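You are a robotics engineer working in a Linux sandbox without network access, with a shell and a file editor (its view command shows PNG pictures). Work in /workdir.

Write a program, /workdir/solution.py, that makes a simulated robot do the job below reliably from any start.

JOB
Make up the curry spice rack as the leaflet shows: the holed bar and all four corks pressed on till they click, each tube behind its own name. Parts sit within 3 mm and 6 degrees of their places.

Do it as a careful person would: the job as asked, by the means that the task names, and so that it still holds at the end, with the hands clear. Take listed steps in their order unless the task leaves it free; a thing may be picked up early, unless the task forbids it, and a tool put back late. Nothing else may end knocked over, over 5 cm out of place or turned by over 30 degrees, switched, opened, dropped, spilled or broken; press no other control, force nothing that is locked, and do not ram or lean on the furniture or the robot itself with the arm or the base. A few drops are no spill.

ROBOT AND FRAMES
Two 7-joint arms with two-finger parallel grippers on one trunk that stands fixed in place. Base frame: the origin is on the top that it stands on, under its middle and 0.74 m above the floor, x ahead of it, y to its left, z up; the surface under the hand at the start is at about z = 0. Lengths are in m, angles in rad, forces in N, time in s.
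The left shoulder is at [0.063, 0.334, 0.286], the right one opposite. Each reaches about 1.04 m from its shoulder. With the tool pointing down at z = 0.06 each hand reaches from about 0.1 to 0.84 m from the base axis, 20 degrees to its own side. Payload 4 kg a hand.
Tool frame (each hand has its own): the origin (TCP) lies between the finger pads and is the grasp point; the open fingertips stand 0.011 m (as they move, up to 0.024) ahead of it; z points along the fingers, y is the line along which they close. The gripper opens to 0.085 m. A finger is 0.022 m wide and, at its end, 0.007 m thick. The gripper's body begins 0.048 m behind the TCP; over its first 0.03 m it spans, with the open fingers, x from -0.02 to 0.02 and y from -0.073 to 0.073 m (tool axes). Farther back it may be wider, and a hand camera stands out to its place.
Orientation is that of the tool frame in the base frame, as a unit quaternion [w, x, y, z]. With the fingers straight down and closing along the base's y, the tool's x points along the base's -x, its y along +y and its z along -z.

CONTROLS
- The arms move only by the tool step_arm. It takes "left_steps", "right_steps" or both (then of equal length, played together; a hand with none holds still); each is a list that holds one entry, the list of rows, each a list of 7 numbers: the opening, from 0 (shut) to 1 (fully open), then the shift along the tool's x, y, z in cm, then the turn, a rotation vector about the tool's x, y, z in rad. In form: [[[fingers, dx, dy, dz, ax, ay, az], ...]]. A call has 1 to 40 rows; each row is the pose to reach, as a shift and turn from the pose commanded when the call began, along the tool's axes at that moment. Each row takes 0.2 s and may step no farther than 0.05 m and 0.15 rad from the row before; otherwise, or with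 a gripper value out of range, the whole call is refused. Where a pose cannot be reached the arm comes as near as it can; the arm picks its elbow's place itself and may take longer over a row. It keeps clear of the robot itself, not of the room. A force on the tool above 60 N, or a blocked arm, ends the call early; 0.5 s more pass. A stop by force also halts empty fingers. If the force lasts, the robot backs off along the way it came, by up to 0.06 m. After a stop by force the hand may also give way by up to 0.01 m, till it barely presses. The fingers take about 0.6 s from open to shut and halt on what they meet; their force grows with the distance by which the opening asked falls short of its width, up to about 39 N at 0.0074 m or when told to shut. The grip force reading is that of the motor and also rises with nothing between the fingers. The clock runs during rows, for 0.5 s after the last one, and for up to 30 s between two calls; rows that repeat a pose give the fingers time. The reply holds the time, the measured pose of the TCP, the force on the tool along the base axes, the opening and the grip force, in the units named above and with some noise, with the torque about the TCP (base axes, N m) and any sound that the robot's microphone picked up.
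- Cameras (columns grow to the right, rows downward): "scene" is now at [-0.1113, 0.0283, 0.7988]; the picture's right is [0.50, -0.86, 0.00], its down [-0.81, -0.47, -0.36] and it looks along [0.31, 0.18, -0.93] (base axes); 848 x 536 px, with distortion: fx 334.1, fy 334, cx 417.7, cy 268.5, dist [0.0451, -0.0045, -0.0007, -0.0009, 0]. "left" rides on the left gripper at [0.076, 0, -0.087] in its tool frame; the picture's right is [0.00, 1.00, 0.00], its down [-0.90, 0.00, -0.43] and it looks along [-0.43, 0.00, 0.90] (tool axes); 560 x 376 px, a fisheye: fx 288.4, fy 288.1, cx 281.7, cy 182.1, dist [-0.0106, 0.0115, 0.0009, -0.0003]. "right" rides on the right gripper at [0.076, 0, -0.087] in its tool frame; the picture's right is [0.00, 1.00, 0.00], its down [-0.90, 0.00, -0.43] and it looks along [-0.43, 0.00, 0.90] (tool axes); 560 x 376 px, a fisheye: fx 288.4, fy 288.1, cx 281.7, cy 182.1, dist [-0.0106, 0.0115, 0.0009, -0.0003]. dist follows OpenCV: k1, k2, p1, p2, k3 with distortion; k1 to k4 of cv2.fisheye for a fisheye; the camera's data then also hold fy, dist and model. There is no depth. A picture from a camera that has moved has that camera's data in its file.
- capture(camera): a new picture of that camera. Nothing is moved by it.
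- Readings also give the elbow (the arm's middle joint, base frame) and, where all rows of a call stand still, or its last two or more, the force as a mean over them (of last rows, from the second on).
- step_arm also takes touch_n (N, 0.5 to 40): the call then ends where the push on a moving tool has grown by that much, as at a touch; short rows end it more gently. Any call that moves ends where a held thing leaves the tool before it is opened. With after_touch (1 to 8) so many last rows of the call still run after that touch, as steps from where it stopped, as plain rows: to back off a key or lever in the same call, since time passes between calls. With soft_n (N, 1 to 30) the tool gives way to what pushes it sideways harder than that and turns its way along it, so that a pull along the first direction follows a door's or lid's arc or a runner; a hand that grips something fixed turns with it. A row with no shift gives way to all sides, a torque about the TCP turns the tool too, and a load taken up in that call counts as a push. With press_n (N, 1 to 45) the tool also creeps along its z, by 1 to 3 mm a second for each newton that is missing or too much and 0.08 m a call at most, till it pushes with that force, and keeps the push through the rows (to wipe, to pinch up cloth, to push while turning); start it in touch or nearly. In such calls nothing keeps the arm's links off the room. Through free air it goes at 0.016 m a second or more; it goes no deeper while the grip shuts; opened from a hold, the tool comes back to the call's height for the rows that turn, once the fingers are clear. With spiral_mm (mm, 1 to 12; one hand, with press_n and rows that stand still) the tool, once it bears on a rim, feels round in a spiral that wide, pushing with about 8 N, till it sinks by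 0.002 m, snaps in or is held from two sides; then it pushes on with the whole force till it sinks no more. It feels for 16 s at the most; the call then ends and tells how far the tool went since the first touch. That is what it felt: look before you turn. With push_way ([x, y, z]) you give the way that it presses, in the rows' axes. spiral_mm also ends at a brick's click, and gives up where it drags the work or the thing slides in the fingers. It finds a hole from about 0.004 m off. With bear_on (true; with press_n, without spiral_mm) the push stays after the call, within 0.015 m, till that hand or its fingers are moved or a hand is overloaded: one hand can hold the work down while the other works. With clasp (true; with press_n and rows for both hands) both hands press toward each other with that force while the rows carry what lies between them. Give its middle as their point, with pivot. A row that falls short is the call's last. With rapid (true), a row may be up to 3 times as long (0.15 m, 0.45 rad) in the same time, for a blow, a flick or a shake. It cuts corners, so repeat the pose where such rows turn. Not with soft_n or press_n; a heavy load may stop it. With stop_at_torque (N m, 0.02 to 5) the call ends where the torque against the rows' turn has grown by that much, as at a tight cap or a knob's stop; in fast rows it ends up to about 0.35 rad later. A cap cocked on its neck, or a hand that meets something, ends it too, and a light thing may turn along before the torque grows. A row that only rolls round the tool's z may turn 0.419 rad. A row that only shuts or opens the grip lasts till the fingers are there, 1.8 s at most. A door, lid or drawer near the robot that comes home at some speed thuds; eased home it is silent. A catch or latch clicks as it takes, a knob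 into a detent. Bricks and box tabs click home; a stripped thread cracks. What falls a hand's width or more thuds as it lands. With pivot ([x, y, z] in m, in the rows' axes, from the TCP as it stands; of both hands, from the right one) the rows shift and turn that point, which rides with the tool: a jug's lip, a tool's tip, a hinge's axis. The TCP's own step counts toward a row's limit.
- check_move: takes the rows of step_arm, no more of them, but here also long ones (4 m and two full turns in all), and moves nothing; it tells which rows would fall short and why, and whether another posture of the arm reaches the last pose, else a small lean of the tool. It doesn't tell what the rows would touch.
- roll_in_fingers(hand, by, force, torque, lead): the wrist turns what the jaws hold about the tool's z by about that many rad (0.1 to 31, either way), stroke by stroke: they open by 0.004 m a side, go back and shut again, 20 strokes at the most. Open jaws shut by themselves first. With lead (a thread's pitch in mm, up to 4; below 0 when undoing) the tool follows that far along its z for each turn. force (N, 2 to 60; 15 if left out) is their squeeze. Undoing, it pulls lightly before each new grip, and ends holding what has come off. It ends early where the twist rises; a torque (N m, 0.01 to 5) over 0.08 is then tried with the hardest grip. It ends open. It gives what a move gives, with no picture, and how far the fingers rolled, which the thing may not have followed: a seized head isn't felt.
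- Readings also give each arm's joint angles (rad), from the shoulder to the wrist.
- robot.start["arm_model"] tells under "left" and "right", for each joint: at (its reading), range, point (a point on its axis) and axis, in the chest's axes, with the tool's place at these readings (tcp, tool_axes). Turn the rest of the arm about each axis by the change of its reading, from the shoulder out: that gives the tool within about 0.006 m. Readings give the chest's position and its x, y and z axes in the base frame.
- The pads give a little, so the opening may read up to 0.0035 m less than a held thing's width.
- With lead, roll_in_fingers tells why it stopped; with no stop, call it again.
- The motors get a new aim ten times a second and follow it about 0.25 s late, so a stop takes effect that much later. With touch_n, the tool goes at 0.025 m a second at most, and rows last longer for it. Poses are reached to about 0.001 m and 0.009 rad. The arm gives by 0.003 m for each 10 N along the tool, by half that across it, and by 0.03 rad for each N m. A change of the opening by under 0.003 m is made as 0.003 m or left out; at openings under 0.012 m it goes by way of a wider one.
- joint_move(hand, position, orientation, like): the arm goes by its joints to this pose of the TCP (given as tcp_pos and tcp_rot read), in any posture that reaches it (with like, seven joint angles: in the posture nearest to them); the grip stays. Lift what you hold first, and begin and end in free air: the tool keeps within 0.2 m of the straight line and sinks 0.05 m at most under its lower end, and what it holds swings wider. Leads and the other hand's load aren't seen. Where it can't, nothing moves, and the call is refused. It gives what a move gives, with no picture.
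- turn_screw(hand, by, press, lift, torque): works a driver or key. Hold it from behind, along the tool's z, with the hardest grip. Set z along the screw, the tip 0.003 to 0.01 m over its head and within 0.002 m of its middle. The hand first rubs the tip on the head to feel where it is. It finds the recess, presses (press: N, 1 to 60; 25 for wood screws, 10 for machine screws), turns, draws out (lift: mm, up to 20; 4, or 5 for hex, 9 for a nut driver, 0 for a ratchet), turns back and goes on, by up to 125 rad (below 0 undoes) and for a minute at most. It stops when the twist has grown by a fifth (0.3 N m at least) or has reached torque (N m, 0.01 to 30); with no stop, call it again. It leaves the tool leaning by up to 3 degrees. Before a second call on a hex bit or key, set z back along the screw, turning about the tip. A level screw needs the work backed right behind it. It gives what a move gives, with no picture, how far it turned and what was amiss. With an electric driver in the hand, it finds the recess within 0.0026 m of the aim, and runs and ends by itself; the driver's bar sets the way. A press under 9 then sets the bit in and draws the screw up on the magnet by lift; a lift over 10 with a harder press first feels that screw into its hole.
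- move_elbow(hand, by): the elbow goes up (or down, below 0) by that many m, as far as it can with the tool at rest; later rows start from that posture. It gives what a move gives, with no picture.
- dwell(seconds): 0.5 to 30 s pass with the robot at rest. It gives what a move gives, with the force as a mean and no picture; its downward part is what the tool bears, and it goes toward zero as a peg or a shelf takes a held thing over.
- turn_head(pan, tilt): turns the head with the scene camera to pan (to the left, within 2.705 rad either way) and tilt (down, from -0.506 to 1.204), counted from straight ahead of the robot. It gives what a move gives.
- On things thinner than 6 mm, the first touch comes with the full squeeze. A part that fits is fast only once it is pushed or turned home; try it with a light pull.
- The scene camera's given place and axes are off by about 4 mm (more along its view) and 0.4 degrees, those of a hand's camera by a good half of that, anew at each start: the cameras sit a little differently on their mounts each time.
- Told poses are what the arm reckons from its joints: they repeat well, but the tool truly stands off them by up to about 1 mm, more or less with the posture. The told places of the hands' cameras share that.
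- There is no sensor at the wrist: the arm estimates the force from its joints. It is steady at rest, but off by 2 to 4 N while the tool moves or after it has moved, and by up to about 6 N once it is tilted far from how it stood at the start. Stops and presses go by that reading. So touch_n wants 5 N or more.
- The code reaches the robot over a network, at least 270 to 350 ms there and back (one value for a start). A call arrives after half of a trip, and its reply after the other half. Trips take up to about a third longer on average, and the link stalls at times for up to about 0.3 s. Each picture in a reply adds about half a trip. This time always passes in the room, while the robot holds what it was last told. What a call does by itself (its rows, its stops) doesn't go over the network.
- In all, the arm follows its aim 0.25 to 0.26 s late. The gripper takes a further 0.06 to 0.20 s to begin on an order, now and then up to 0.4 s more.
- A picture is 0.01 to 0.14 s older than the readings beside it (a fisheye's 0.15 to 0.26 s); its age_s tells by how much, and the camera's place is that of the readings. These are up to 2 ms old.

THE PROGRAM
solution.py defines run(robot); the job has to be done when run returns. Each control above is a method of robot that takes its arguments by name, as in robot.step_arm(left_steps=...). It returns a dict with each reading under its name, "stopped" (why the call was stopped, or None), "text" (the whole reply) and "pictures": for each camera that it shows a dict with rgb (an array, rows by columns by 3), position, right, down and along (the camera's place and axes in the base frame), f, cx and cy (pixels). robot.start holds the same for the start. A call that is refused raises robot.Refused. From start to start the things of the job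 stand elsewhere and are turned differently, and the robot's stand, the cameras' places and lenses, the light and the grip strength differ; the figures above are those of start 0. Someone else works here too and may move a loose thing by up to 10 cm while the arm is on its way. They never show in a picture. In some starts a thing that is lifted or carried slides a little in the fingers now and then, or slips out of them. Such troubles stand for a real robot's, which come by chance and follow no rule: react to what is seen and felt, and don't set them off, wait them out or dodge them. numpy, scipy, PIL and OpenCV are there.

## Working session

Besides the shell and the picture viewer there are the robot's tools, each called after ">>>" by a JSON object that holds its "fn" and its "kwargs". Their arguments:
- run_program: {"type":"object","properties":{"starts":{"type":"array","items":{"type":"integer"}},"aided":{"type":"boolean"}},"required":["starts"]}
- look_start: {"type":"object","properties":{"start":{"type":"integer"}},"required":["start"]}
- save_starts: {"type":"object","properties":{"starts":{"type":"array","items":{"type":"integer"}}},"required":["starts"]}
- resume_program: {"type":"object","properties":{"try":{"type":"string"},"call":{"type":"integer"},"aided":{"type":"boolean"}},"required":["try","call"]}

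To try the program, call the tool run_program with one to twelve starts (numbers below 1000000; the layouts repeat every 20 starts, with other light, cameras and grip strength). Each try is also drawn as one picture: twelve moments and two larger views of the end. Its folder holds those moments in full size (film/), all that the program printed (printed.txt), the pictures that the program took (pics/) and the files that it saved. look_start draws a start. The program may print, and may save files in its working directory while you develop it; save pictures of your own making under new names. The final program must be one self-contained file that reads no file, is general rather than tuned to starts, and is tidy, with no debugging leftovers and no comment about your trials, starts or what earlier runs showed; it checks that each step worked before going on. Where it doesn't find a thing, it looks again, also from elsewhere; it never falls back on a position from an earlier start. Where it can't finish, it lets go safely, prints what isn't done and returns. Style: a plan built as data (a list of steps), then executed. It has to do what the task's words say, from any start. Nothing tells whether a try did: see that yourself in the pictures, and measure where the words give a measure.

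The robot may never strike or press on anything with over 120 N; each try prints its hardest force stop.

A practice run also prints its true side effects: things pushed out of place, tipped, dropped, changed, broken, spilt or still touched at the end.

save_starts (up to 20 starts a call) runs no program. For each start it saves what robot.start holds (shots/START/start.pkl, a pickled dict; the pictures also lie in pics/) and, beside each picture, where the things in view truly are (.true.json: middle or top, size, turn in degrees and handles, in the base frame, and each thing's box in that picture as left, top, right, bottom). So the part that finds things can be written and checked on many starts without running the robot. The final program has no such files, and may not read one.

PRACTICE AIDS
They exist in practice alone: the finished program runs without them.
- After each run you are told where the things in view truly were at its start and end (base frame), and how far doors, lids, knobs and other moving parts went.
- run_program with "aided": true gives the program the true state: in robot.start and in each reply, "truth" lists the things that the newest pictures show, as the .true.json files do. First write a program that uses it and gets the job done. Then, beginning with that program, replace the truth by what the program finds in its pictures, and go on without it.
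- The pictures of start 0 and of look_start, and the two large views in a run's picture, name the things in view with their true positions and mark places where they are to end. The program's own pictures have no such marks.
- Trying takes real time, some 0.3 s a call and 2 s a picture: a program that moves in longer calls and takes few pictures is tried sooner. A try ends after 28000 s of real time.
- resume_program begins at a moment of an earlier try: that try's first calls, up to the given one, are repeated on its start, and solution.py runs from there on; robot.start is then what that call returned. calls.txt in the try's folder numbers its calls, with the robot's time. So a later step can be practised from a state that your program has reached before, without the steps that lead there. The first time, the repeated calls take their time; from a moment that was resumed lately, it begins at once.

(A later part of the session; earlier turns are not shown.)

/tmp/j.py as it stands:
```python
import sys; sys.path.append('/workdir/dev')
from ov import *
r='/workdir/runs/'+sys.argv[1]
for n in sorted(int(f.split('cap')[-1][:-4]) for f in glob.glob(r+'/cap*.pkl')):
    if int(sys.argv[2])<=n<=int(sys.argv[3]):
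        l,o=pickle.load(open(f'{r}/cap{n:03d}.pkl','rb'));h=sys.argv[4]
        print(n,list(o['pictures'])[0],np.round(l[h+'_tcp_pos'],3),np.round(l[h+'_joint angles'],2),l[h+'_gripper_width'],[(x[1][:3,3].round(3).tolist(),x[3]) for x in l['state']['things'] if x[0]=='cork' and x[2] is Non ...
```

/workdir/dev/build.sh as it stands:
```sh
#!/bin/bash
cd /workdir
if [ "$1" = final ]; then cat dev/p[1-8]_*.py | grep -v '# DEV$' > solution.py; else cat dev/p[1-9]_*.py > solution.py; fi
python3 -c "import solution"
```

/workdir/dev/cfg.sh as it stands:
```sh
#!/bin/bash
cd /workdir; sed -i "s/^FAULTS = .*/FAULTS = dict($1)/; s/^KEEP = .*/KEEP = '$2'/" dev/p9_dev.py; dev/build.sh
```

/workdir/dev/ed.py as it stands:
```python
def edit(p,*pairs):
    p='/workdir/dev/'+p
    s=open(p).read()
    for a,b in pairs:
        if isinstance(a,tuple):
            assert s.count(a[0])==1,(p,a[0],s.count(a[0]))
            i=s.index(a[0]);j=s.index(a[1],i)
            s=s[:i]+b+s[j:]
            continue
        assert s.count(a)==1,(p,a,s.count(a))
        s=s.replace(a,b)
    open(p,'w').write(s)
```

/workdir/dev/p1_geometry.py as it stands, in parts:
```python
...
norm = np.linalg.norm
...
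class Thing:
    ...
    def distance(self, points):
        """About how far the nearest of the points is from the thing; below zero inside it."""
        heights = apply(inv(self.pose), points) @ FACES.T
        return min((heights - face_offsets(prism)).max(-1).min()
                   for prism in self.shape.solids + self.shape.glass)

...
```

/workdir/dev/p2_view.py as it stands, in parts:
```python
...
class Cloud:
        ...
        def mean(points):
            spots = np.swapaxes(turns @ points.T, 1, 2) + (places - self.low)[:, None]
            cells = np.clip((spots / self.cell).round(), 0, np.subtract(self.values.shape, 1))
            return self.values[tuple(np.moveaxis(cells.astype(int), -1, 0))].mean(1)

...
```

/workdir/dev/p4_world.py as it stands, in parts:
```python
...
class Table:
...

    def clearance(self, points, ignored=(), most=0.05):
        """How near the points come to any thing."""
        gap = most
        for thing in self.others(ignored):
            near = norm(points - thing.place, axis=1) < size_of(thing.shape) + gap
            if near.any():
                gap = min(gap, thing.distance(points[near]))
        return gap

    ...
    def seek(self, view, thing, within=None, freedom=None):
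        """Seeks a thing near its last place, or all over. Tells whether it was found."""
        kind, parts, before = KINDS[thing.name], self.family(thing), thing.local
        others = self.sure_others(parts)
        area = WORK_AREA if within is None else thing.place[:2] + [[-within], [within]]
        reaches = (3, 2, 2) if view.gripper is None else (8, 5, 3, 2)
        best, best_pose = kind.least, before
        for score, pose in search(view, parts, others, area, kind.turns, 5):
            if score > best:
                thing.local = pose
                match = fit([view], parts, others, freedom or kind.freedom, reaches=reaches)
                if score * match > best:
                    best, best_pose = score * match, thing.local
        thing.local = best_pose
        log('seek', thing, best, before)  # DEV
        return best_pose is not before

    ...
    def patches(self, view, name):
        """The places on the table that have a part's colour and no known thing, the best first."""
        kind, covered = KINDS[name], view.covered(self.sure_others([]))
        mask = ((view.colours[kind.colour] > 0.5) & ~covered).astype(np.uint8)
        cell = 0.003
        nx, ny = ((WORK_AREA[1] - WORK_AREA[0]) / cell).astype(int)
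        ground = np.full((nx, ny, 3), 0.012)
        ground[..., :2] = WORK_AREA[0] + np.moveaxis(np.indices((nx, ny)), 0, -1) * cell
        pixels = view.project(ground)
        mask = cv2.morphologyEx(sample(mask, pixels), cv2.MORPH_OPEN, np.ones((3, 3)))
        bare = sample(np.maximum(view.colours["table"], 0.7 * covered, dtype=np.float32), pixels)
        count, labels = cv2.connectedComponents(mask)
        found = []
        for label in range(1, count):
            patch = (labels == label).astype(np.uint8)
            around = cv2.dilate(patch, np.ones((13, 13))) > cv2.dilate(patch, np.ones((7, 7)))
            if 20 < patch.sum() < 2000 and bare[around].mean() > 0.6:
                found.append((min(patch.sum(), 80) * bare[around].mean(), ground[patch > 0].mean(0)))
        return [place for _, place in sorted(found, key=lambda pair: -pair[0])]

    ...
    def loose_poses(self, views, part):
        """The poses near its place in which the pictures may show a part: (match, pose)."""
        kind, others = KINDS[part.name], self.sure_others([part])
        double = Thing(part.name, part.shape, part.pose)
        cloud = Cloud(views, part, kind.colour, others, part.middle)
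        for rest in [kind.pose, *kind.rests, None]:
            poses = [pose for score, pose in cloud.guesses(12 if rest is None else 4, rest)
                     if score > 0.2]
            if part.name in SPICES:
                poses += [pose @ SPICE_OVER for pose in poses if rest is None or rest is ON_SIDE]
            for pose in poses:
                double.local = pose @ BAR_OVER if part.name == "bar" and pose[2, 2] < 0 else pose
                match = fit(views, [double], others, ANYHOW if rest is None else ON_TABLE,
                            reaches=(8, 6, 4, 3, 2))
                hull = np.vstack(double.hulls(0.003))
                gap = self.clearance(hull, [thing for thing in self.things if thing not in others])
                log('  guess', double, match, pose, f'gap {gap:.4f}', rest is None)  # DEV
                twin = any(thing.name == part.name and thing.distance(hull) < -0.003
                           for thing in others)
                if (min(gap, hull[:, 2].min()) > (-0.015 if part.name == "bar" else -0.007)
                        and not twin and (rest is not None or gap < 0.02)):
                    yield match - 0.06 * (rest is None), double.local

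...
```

View /tmp/m.png

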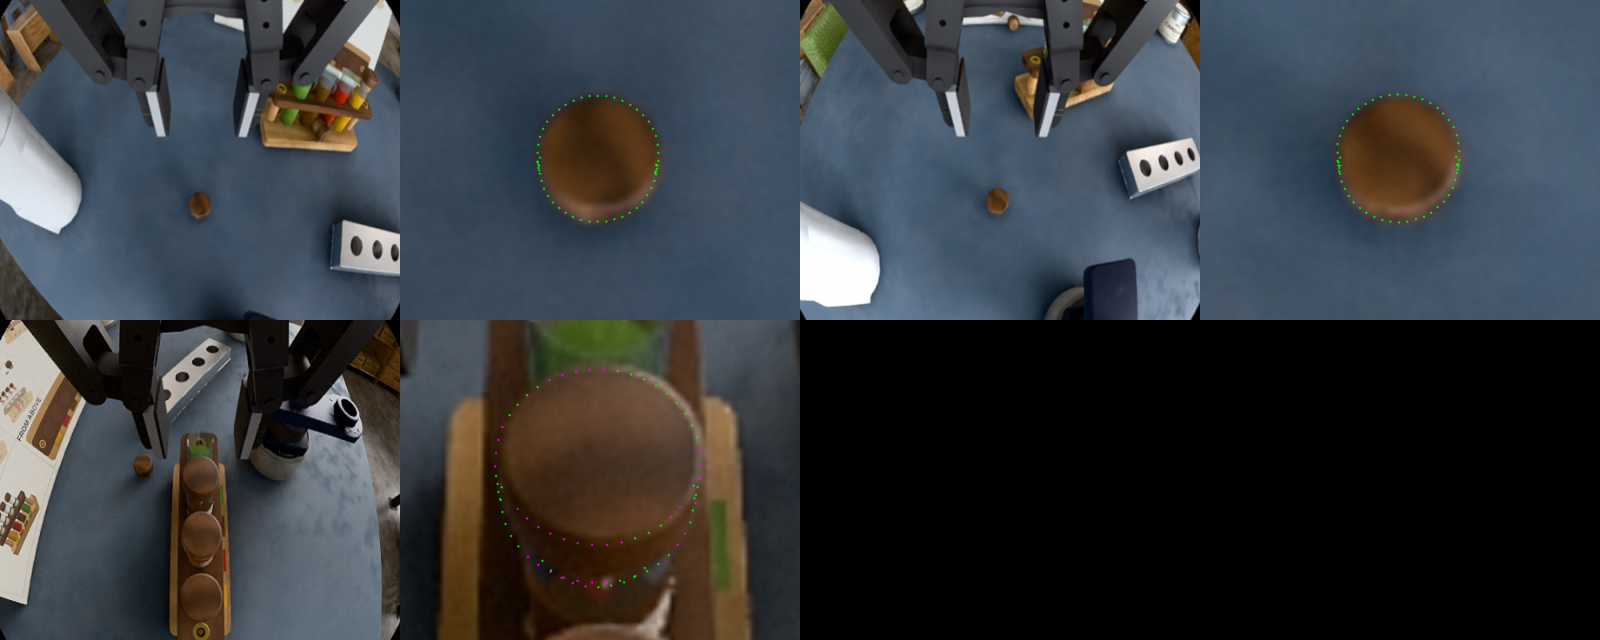

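```bash
cd /workdir && python3 /tmp/j.py 018_start23 200 372 left | sed -E 's/^([0-9]+ [a-z]+) .*\] [0-9.]+ \[/\1 [/' | awk '{k=$0; sub(/^[0-9]+ [a-z]+/,"",k); if(k!=p) print; p=k}' | cut -c1-200; grep -E "seek cork" runs/018_start23/log.txt | awk -F'[][ ]' '$2>200 && $2<372' | cut -c1-110 | head -20
```

```text
200 right [([0.151, 0.109, 0.0], False), ([0.142, 0.243, 0.0], False), ([0.18, 0.034, 0.0], False), ([0.419, 0.172, 0.0], False)]
208 left [([0.151, 0.109, 0.0], False), ([0.142, 0.243, 0.0], False), ([0.18, 0.034, 0.0], False), ([0.42, 0.172, 0.0], False)]
218 scene [([0.151, 0.109, 0.0], False), ([0.142, 0.243, 0.0], False), ([0.18, 0.034, 0.0], False), ([0.427, -0.053, 0.0], True)]
232 right [([0.151, 0.109, 0.0], False), ([0.142, 0.243, 0.0], False), ([0.18, 0.034, 0.0], False), ([0.357, -0.618, 0.0], True)]
242 right [([0.151, 0.109, 0.0], False), ([0.142, 0.243, 0.0], False), ([0.18, 0.034, 0.0], False), ([-0.038, -0.613, 0.0], True)]
252 scene [([0.151, 0.109, 0.0], False), ([0.142, 0.243, 0.0], False), ([0.18, 0.034, 0.0], False)]
255 right [([0.151, 0.109, 0.0], False), ([0.142, 0.243, 0.0], False), ([0.18, 0.034, 0.0], False), ([0.397, -0.614, 0.0], True)]
264 right [([0.151, 0.109, 0.0], False), ([0.142, 0.243, 0.0], False), ([0.18, 0.034, 0.0], False), ([0.686, -0.616, 0.0], True)]
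275 scene [([0.151, 0.109, 0.0], False), ([0.142, 0.243, 0.0], False), ([0.18, 0.034, 0.0], False)]
278 right [([0.151, 0.109, 0.0], False), ([0.142, 0.243, 0.0], False), ([0.18, 0.034, 0.0], False), ([0.15, 0.102, 0.0], True)]
291 left [([0.151, 0.109, 0.0], False), ([0.142, 0.243, 0.0], False), ([0.18, 0.034, 0.0], False), ([0.153, 0.11, 0.0], False)]
293 left [([0.151, 0.109, 0.0], False), ([0.142, 0.243, 0.0], False), ([0.18, 0.035, 0.0], False), ([0.153, 0.11, 0.0], False)]
300 left [([0.151, 0.109, 0.0], False), ([0.142, 0.243, 0.0], False), ([0.153, 0.11, 0.0], False)]
326 right [([0.151, 0.109, 0.0], False), ([0.144, 0.246, 0.0], False), ([0.153, 0.11, 0.0], False)]
333 right [([0.151, 0.109, 0.0], False), ([0.153, 0.11, 0.0], False)]
340 scene [([0.151, 0.109, 0.0], False), ([0.303, -0.066, 0.0], True), ([0.153, 0.11, 0.0], False)]
357 left [([0.151, 0.109, 0.0], False), ([0.31, 0.041, 0.014], True), ([0.153, 0.11, 0.0], False)]
370 right [([0.151, 0.109, 0.0], False), ([0.378, -0.067, 0.014], False), ([0.153, 0.11, 0.0], False)]
[252 550s] seek cork q=0.52 at [0.    0.    0.013] d=[0. 0. 0.] r=[0. 0. 0.] ERR [-180.  -35.    0.] yaw -37.0
[275 608s] seek cork q=0.60 at [0.15  0.102 0.013] d=[149.8 101.7   0. ] r=[0. 0. 0.] ERR [-3.2 -8.3  0. ] yaw
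[370 841s] seek cork q=0.52 at [0.153 0.11  0.013] d=[0. 0. 0.] r=[ 0.  0. -0.] ERR [-0.2 -0.4  0. ] yaw -76.9
```

```bash
cd /workdir && cat > /tmp/e.py <<'E'
import sys; sys.path.append('/workdir/dev')
from ed import edit
edit('p4_world.py',
("    def clearance(self, points",'''    def is_twin(self, thing, others):
        """Whether a thing is only another of its kind, seen twice."""
        return any(other.name == thing.name and norm(other.middle - thing.middle) < 0.02
                   for other in others)

    def clearance(self, points'''),
("                if score * match > best:","                if score * match > best and not self.is_twin(thing, others):"),
("""                twin = any(thing.name == part.name and thing.distance(hull) < -0.003
                           for thing in others)
""",""),
("and not twin and (rest is not None or gap < 0.02)):","and not self.is_twin(double, others) and (rest is not None or gap < 0.02)):"),
("            if 20 < patch.sum() < 2000 and bare[around].mean() > 0.6:","            if 20 < patch.sum() == patch[1:-1, 1:-1].sum() < 2000 and bare[around].mean() > 0.6:"))
E
python3 /tmp/e.py; dev/cfg.sh "cork=2,chilli=1" ""
```

```text
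(no output)
```

>>> {"fn": "run_program", "kwargs": {"starts": [20,2,23,24,25,7,9,28], "aided": true}}

```text
start 20: the program ran to its end; ended at 923 s after 433 calls; force stops 0; side effects: none; picture: runs/019_start20/film.png
truly, at the start (base frame, m): spice rack middle [0.104, 0.158, 0.04], turned -80.0 degrees; turmeric tube middle [0.156, -0.136, 0.063], turned -116.0 degrees; chilli tube middle [0.203, -0.043, 0.063], turned -116.0 degrees; cumin tube middle [0.133, -0.183, 0.063], turned -116.0 degrees; cardamom tube middle [0.18, -0.09, 0.063], turned -116.0 degrees; holed bar middle [0.241, 0.369, 0.006], turned 168.0 degrees; cork stopper middle [0.197, 0.167, 0.013], turned -166.0 degrees; cork stopper middle [0.288, 0.159, 0.013], turned -63.0 degrees; cork stopper middle [0.204, 0.074, 0.013], turned -134.0 degrees; cork stopper middle [0.286, 0.235, 0.013], turned -91.0 degrees; leaflet middle [0.475, 0.104, 0.133], turned -87.0 degrees; chilli storage tin middle [0.504, 0.53, 0.06], turned -94.0 degrees; cumin storage tin middle [0.501, -0.23, 0.06], turned -96.0 degrees; turmeric storage tin middle [0.513, 0.65, 0.06], turned -85.0 degrees; cardamom storage tin middle [0.502, -0.35, 0.06], turned -96.0 degrees; filling block middle [0.168, -0.113, 0.015], turned -116.0 degrees
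truly, at the end (base frame, m): spice rack middle [0.104, 0.158, 0.04], turned -80.0 degrees; turmeric tube middle [0.095, 0.215, 0.07], turned -78.0 degrees; chilli tube middle [0.101, 0.177, 0.07], turned -80.0 degrees; cumin tube middle [0.107, 0.14, 0.07], turned -82.0 degrees; cardamom tube middle [0.113, 0.103, 0.07], turned -83.0 degrees; holed bar middle [0.104, 0.158, 0.076], turned 100.0 degrees; cork stopper middle [0.107, 0.14, 0.127], turned -169.0 degrees; cork stopper middle [0.095, 0.215, 0.127], turned -80.0 degrees; cork stopper middle [0.113, 0.103, 0.127], turned -170.0 degrees; cork stopper middle [0.101, 0.177, 0.127], turned -141.0 degrees
241 SETBACK the cork slipped out of the fingers
244 DROPPED cork []
320 SETBACK the fingers didn't close on the cork
371 SETBACK the cork doesn't show on its seat
The rack is made up: the bar and the four corks have clicked.
431 VERDICT OK [0.  1.3 0.7 0.9 1.5 1.2 0.4 0.8 1.4] [2, 0, -2, -3] snaps 5 cpu 63

start 2: the program ran to its end; ended at 994 s after 464 calls; force stops 0; side effects: none; picture: runs/019_start2/film.png
truly, at the start (base frame, m): spice rack middle [0.307, 0.115, 0.04], turned -90.0 degrees; turmeric tube middle [0.381, -0.208, 0.063], turned -57.0 degrees; chilli tube middle [0.325, -0.121, 0.063], turned -57.0 degrees; cumin tube middle [0.409, -0.252, 0.063], turned -57.0 degrees; cardamom tube middle [0.353, -0.165, 0.063], turned -57.0 degrees; holed bar middle [0.37, 0.369, 0.006], turned 11.0 degrees; cork stopper middle [0.18, 0.066, 0.013], turned 61.0 degrees; cork stopper middle [0.343, 0.265, 0.013], turned -104.0 degrees; cork stopper middle [0.213, 0.229, 0.013], turned -169.0 degrees; cork stopper middle [0.428, 0.186, 0.013], turned -40.0 degrees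; chilli storage tin middle [0.654, 0.48, 0.06], turned -94.0 degrees; leaflet middle [0.622, 0.121, 0.133], turned -87.0 degrees; cumin storage tin middle [0.651, -0.28, 0.06], turned -96.0 degrees; filling block middle [0.367, -0.187, 0.015], turned -57.0 degrees; turmeric storage tin middle [0.663, 0.6, 0.06], turned -85.0 degrees; cardamom storage tin middle [0.652, -0.4, 0.06], turned -96.0 degrees
truly, at the end (base frame, m): spice rack middle [0.307, 0.115, 0.04], turned -90.0 degrees; turmeric tube middle [0.307, 0.173, 0.07], turned -90.0 degrees; chilli tube middle [0.307, 0.135, 0.07], turned -90.0 degrees; cumin tube middle [0.307, 0.096, 0.07], turned -90.0 degrees; cardamom tube middle [0.307, 0.059, 0.07], turned -90.0 degrees; holed bar middle [0.307, 0.115, 0.076], turned -90.0 degrees; cork stopper middle [0.307, 0.059, 0.127], turned 146.0 degrees; cork stopper middle [0.307, 0.096, 0.127], turned -134.0 degrees; cork stopper middle [0.307, 0.135, 0.127], turned 162.0 degrees; cork stopper middle [0.307, 0.173, 0.127], turned -108.0 degrees
52 SETBACK things round the bar are no longer as they were
122 SETBACK the chilli slipped out of the fingers
125 DROPPED chilli [([0.363, 0.0, 0.058], 0)]
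250 SETBACK the cork slipped out of the fingers
253 DROPPED cork []
278 SETBACK the cork slipped out of the fingers
281 DROPPED cork [([0.313, 0.285, 0.015], 90)]
The rack is made up: the bar and the four corks have clicked.
461 VERDICT OK [0.  1.1 1.1 0.5 1.1 1.  1.  0.  1. ] [0, 0, 0, 0] snaps 5 cpu 76

start 23: the program ran to its end; ended at 1408 s after 605 calls; force stops 0; side effects: none; picture: runs/019_start23/film.png
truly, at the start (base frame, m): spice rack middle [0.35, -0.024, 0.04], turned 114.0 degrees; turmeric tube middle [0.209, -0.238, 0.063], turned -80.0 degrees; chilli tube middle [0.191, -0.136, 0.063], turned -80.0 degrees; cumin tube middle [0.217, -0.29, 0.063], turned -80.0 degrees; cardamom tube middle [0.2, -0.187, 0.063], turned -80.0 degrees; holed bar middle [0.318, 0.281, 0.006], turned -80.0 degrees; cork stopper middle [0.42, 0.172, 0.013], turned 90.0 degrees; cork stopper middle [0.144, 0.245, 0.013], turned 125.0 degrees; cork stopper middle [0.18, 0.035, 0.013], turned -143.0 degrees; cork stopper middle [0.153, 0.11, 0.013], turned -93.0 degrees; leaflet middle [0.63, 0.035, 0.133], turned -90.0 degrees; cumin storage tin middle [0.651, -0.38, 0.06], turned -96.0 degrees; cardamom storage tin middle [0.652, -0.5, 0.06], turned -96.0 degrees; chilli storage tin middle [0.654, 0.38, 0.06], turned -94.0 degrees; filling block middle [0.204, -0.213, 0.015], turned -80.0 degrees
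truly, at the end (base frame, m): spice rack middle [0.35, -0.024, 0.04], turned 113.0 degrees; turmeric tube middle [0.372, -0.077, 0.07], turned 113.0 degrees; chilli tube middle [0.357, -0.042, 0.07], turned 111.0 degrees; cumin tube middle [0.343, -0.007, 0.07], turned 114.0 degrees; cardamom tube middle [0.327, 0.028, 0.07], turned 114.0 degrees; holed bar middle [0.35, -0.024, 0.076], turned -67.0 degrees; cork stopper middle [0.372, -0.077, 0.127], turned 68.0 degrees; cork stopper middle [0.343, -0.007, 0.127], turned -125.0 degrees; cork stopper middle [0.357, -0.042, 0.127], turned -119.0 degrees; cork stopper middle [0.327, 0.028, 0.127], turned 76.0 degrees
115 SETBACK the chilli slipped out of the fingers
118 DROPPED chilli [([0.244, -0.099, 0.058], 0)]
363 SETBACK the cork slipped out of the fingers
366 DROPPED cork [([0.147, 0.038, 0.013], 180)]
402 SETBACK the cork slipped out of the fingers
406 DROPPED cork [([0.201, 0.215, 0.015], 90), ([0.147, 0.038, 0.013], 180)]
498 SETBACK the cork slipped out of the fingers
502 DROPPED cork [([0.3, 0.144, 0.013], 68)]
The rack is made up: the bar and the four corks have clicked.
602 VERDICT OK [0.  0.8 0.8 0.8 1.  0.6 0.7 0.6 0.9] [0, -2, 1, 1] snaps 5 cpu 128

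start 24: the program ran to its end; ended at 750 s after 343 calls; force stops 0; side effects: none; picture: runs/019_start24/film.png
truly, at the start (base frame, m): spice rack middle [0.141, 0.022, 0.04], turned -96.0 degrees; turmeric tube middle [0.262, -0.246, 0.063], turned -123.0 degrees; chilli tube middle [0.319, -0.159, 0.063], turned -123.0 degrees; cumin tube middle [0.234, -0.29, 0.063], turned -123.0 degrees; cardamom tube middle [0.291, -0.203, 0.063], turned -123.0 degrees; holed bar middle [0.252, 0.22, 0.006], turned -85.0 degrees; cork stopper middle [0.045, -0.081, 0.013], turned 53.0 degrees; cork stopper middle [0.056, 0.2, 0.013], turned 98.0 degrees; cork stopper middle [0.345, 0.165, 0.013], turned -116.0 degrees; cork stopper middle [0.282, -0.039, 0.013], turned -30.0 degrees; leaflet middle [0.484, 0.004, 0.133], turned -89.0 degrees; cumin storage tin middle [0.501, -0.38, 0.06], turned -96.0 degrees; filling block middle [0.277, -0.225, 0.015], turned -123.0 degrees; cardamom storage tin middle [0.502, -0.5, 0.06], turned -96.0 degrees; chilli storage tin middle [0.504, 0.38, 0.06], turned -94.0 degrees
truly, at the end (base frame, m): spice rack middle [0.141, 0.022, 0.04], turned -97.0 degrees; turmeric tube middle [0.147, 0.078, 0.07], turned -99.0 degrees; chilli tube middle [0.143, 0.04, 0.07], turned -97.0 degrees; cumin tube middle [0.138, 0.004, 0.07], turned -97.0 degrees; cardamom tube middle [0.134, -0.034, 0.07], turned -97.0 degrees; holed bar middle [0.141, 0.022, 0.076], turned -97.0 degrees; cork stopper middle [0.134, -0.034, 0.127], turned 62.0 degrees; cork stopper middle [0.138, 0.004, 0.127], turned -44.0 degrees; cork stopper middle [0.143, 0.04, 0.127], turned -61.0 degrees; cork stopper middle [0.147, 0.078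, 0.127], turned -38.0 degrees
201 SETBACK the cork slipped out of the fingers
204 DROPPED cork []
312 SETBACK the cork doesn't show on its seat
The rack is made up: the bar and the four corks have clicked.
341 VERDICT OK [0.  1.2 1.  1.2 0.8 1.1 0.9 1.1 0.6] [-2, 0, 0, 0] snaps 5 cpu 51

start 25: the program ran to its end; ended at 3873 s after 1838 calls; force stops 0; side effects: spice cork on the floor; picture: runs/019_start25/film.png
truly, at the start (base frame, m): spice rack middle [0.354, 0.029, 0.04], turned -47.0 degrees; turmeric tube middle [0.237, -0.253, 0.063], turned -125.0 degrees; chilli tube middle [0.297, -0.168, 0.063], turned -125.0 degrees; cumin tube middle [0.208, -0.296, 0.063], turned -125.0 degrees; cardamom tube middle [0.267, -0.21, 0.063], turned -125.0 degrees; holed bar middle [0.403, 0.256, 0.006], turned -87.0 degrees; cork stopper middle [0.177, 0.048, 0.013], turned -97.0 degrees; cork stopper middle [0.317, 0.205, 0.013], turned -15.0 degrees; cork stopper middle [0.462, 0.234, 0.013], turned -82.0 degrees; cork stopper middle [0.466, 0.16, 0.013], turned 175.0 degrees; cumin storage tin middle [0.651, -0.33, 0.06], turned -96.0 degrees; leaflet middle [0.61, 0.019, 0.133], turned -90.0 degrees; cardamom storage tin middle [0.652, -0.45, 0.06], turned -96.0 degrees; filling block middle [0.252, -0.232, 0.015], turned -125.0 degrees; chilli storage tin middle [0.654, 0.43, 0.06], turned -94.0 degrees
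truly, at the end (base frame, m): spice rack middle [0.354, 0.029, 0.04], turned -47.0 degrees; turmeric tube middle [0.315, 0.071, 0.07], turned -47.0 degrees; chilli tube middle [0.341, 0.044, 0.07], turned -47.0 degrees; cumin tube middle [0.367, 0.015, 0.07], turned -49.0 degrees; cardamom tube middle [0.393, -0.012, 0.07], turned -47.0 degrees; holed bar middle [0.354, 0.029, 0.076], turned -47.0 degrees; cork stopper middle [0.341, 0.044, 0.127], turned -24.0 degrees; cork stopper middle [0.367, 0.015, 0.127], turned -52.0 degrees; cork stopper middle [0.315, 0.071, 0.127], turned 174.0 degrees
117 SETBACK the chilli slipped out of the fingers
120 DROPPED chilli [([0.306, -0.042, 0.058], 0)]
250 SETBACK things round the cork are no longer as they were
295 SETBACK the cork slipped out of the fingers
299 DROPPED cork [([1.487, 1.571, -0.725], 90)]
407 SETBACK the cork slipped out of the fingers
411 DROPPED cork [([0.474, 0.232, 0.013], 180)]
651 SETBACK the fingers didn't close on the cork
1227 SETBACK no cork can be found
1324 SETBACK no cork can be found
1394 SETBACK no cork can be found
1496 SETBACK no cork can be found
1579 SETBACK no cork can be found
1649 SETBACK no cork can be found
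1743 SETBACK no cork can be found
1833 SETBACK no cork can be found
Could not put a cork on the cardamom tube: no cork can be found.
Not done: put a cork on the cardamom tube; press the cardamom tube's cork on
1835 VERDICT BAD [ 0.   0.6  1.2  0.5  0.9  0.3  1.1  0.1 37.9] [0, 0, -2, 0] snaps 4 cpu 447

start 7: the program ran to its end; ended at 4404 s after 1846 calls; force stops 0; side effects: none; picture: runs/019_start7/film.png
truly, at the start (base frame, m): spice rack middle [0.221, -0.012, 0.04], turned -82.0 degrees; turmeric tube middle [0.212, -0.35, 0.063], turned -117.0 degrees; chilli tube middle [0.259, -0.257, 0.063], turned -117.0 degrees; cumin tube middle [0.189, -0.396, 0.063], turned -117.0 degrees; cardamom tube middle [0.236, -0.303, 0.063], turned -117.0 degrees; holed bar middle [0.356, -0.076, 0.006], turned -62.0 degrees; cork stopper middle [0.041, 0.215, 0.013], turned -2.0 degrees; cork stopper middle [0.189, 0.161, 0.013], turned -132.0 degrees; cork stopper middle [0.29, 0.164, 0.013], turned 32.0 degrees; cork stopper middle [0.128, -0.006, 0.013], turned 171.0 degrees; leaflet middle [0.577, -0.143, 0.133], turned -93.0 degrees; cumin storage tin middle [0.601, -0.43, 0.06], turned -96.0 degrees; filling block middle [0.224, -0.326, 0.015], turned -117.0 degrees; cardamom storage tin middle [0.602, -0.55, 0.06], turned -96.0 degrees; chilli storage tin middle [0.604, 0.33, 0.06], turned -94.0 degrees
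truly, at the end (base frame, m): spice rack middle [0.221, -0.012, 0.04], turned -82.0 degrees; turmeric tube middle [0.214, 0.045, 0.07], turned -82.0 degrees; chilli tube middle [0.219, 0.007, 0.07], turned -22.0 degrees; cumin tube middle [0.224, -0.032, 0.07], turned -82.0 degrees; cardamom tube middle [0.229, -0.068, 0.07], turned -82.0 degrees; holed bar middle [0.221, -0.012, 0.076], turned -82.0 degrees; cork stopper middle [0.219, 0.007, 0.127], turned -128.0 degrees; cork stopper middle [0.224, -0.032, 0.127], turned -96.0 degrees; cork stopper middle [0.214, 0.045, 0.127], turned 61.0 degrees; cork stopper middle [0.059, -0.014, 0.013], turned 14.0 degrees
53 SETBACK things round the bar are no longer as they were
127 SETBACK the chilli slipped out of the fingers
131 DROPPED chilli [([0.357, -0.048, 0.013], 90)]
323 SETBACK the cork slipped out of the fingers
326 DROPPED cork [([0.107, -0.075, 0.013], 180), ([0.059, -0.014, 0.013], 180)]
1064 SETBACK no cork can be found
1171 SETBACK no cork can be found
1279 SETBACK no cork can be found
1396 SETBACK no cork can be found
1513 SETBACK no cork can be found
1620 SETBACK no cork can be found
1724 SETBACK no cork can be found
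1841 SETBACK no cork can be found
Could not put a cork on the cardamom tube: no cork can be found.
Not done: put a cork on the cardamom tube; press the cardamom tube's cork on
1843 VERDICT BAD [ 0.   1.2  0.8  1.3  0.7  1.1  0.7  1.2 36.8] [0, 60, 0, 0] snaps 4 cpu 444

start 9: the program ran to its end; ended at 908 s after 422 calls; force stops 0; side effects: none; picture: runs/019_start9/film.png
truly, at the start (base frame, m): spice rack middle [0.244, 0.138, 0.04], turned -84.0 degrees; turmeric tube middle [0.222, -0.211, 0.063], turned -106.0 degrees; chilli tube middle [0.252, -0.111, 0.063], turned -106.0 degrees; cumin tube middle [0.208, -0.261, 0.063], turned -106.0 degrees; cardamom tube middle [0.237, -0.161, 0.063], turned -106.0 degrees; holed bar middle [0.345, 0.22, 0.006], turned -99.0 degrees; cork stopper middle [0.088, 0.005, 0.013], turned -65.0 degrees; cork stopper middle [0.328, 0.008, 0.013], turned -99.0 degrees; cork stopper middle [0.176, -0.026, 0.013], turned -171.0 degrees; cork stopper middle [0.106, 0.098, 0.013], turned 111.0 degrees; leaflet middle [0.553, 0.164, 0.133], turned -96.0 degrees; cumin storage tin middle [0.601, -0.28, 0.06], turned -96.0 degrees; cardamom storage tin middle [0.602, -0.4, 0.06], turned -96.0 degrees; filling block middle [0.23, -0.186, 0.015], turned -106.0 degrees; chilli storage tin middle [0.604, 0.48, 0.06], turned -94.0 degrees
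truly, at the end (base frame, m): spice rack middle [0.244, 0.138, 0.04], turned -84.0 degrees; turmeric tube middle [0.238, 0.194, 0.07], turned -84.0 degrees; chilli tube middle [0.243, 0.157, 0.07], turned -85.0 degrees; cumin tube middle [0.245, 0.119, 0.07], turned -84.0 degrees; cardamom tube middle [0.249, 0.082, 0.07], turned -84.0 degrees; holed bar middle [0.244, 0.138, 0.076], turned -84.0 degrees; cork stopper middle [0.245, 0.119, 0.127], turned -149.0 degrees; cork stopper middle [0.238, 0.194, 0.127], turned -108.0 degrees; cork stopper middle [0.249, 0.082, 0.127], turned 171.0 degrees; cork stopper middle [0.243, 0.157, 0.127], turned 103.0 degrees
201 SETBACK the cork slipped out of the fingers
204 DROPPED cork [([0.419, -0.037, 0.015], 90)]
312 SETBACK the cork doesn't show on its seat
The rack is made up: the bar and the four corks have clicked.
420 VERDICT OK [0.  0.9 1.1 1.1 1.3 0.7 1.  1.  1.2] [0, -1, 0, 0] snaps 5 cpu 75

start 28: the program ran to its end; ended at 825 s after 401 calls; force stops 0; side effects: none; picture: runs/019_start28/film.png
truly, at the start (base frame, m): spice rack middle [0.234, 0.087, 0.04], turned -163.0 degrees; turmeric tube middle [0.414, -0.297, 0.063], turned -85.0 degrees; chilli tube middle [0.404, -0.193, 0.063], turned -85.0 degrees; cumin tube middle [0.419, -0.349, 0.063], turned -85.0 degrees; cardamom tube middle [0.409, -0.245, 0.063], turned -85.0 degrees; holed bar middle [0.323, 0.269, 0.006], turned -96.0 degrees; cork stopper middle [0.093, 0.216, 0.013], turned -130.0 degrees; cork stopper middle [0.291, -0.03, 0.013], turned -100.0 degrees; cork stopper middle [0.326, -0.123, 0.013], turned 10.0 degrees; cork stopper middle [0.211, -0.072, 0.013], turned 112.0 degrees; leaflet middle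 [0.548, 0.101, 0.133], turned -91.0 degrees; filling block middle [0.411, -0.271, 0.015], turned -85.0 degrees; cumin storage tin middle [0.651, -0.38, 0.06], turned -96.0 degrees; cardamom storage tin middle [0.652, -0.5, 0.06], turned -96.0 degrees
truly, at the end (base frame, m): spice rack middle [0.234, 0.086, 0.04], turned -163.0 degrees; turmeric tube middle [0.288, 0.103, 0.07], turned -163.0 degrees; chilli tube middle [0.252, 0.092, 0.07], turned -166.0 degrees; cumin tube middle [0.216, 0.08, 0.07], turned -163.0 degrees; cardamom tube middle [0.179, 0.069, 0.07], turned -164.0 degrees; holed bar middle [0.234, 0.086, 0.076], turned -163.0 degrees; cork stopper middle [0.216, 0.08, 0.127], turned 4.0 degrees; cork stopper middle [0.252, 0.092, 0.127], turned -97.0 degrees; cork stopper middle [0.288, 0.103, 0.127], turned 28.0 degrees; cork stopper middle [0.179, 0.069, 0.127], turned -33.0 degrees
204 SETBACK the cork slipped out of the fingers
207 DROPPED cork [([0.294, 0.05, 0.013], 180)]
The rack is made up: the bar and the four corks have clicked.
399 VERDICT OK [0.  0.8 0.7 0.7 0.8 0.6 0.5 0.5 0.6] [0, -3, 0, -1] snaps 5 cpu 63
```

```bash
cd /workdir; ls; ls dev; wc -l dev/p*.py; cat dev/build.sh dev/cfg.sh; ls runs | tail -20
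```

```text
dev
pics
runs
shots
solution.py
start0
base.py
build.sh
bundle.py
cfg.sh
ed.py
inhand.py
lg.sh
mont.py
mounts.py
ov.py
p1_geometry.py
p2_view.py
p3_hand.py
p4_world.py
p5_rig.py
p6_grasp.py
p7_job.py
p9_dev.py
show.py
t_cork.py
t_cork2.py
t_held.py
t_label.py
t_loc.py
t_moves.py
t_scene.py
  315 dev/p1_geometry.py
  321 dev/p2_view.py
  189 dev/p3_hand.py
  280 dev/p4_world.py
  122 dev/p5_rig.py
  228 dev/p6_grasp.py
  444 dev/p7_job.py
   74 dev/p9_dev.py
 1973 total
#!/bin/bash
cd /workdir
if [ "$1" = final ]; then cat dev/p[1-8]_*.py | grep -v '# DEV$' > solution.py; else cat dev/p[1-9]_*.py > solution.py; fi
python3 -c "import solution"
#!/bin/bash
cd /workdir; sed -i "s/^FAULTS = .*/FAULTS = dict($1)/; s/^KEEP = .*/KEEP = '$2'/" dev/p9_dev.py; dev/build.sh
017_start25
017_start26
017_start27
017_start8
018_start20
018_start22
018_start23
018_start24
018_start28
018_start29
018_start5
018_start7
019_start2
019_start20
019_start23
019_start24
019_start25
019_start28
019_start7
019_start9
```

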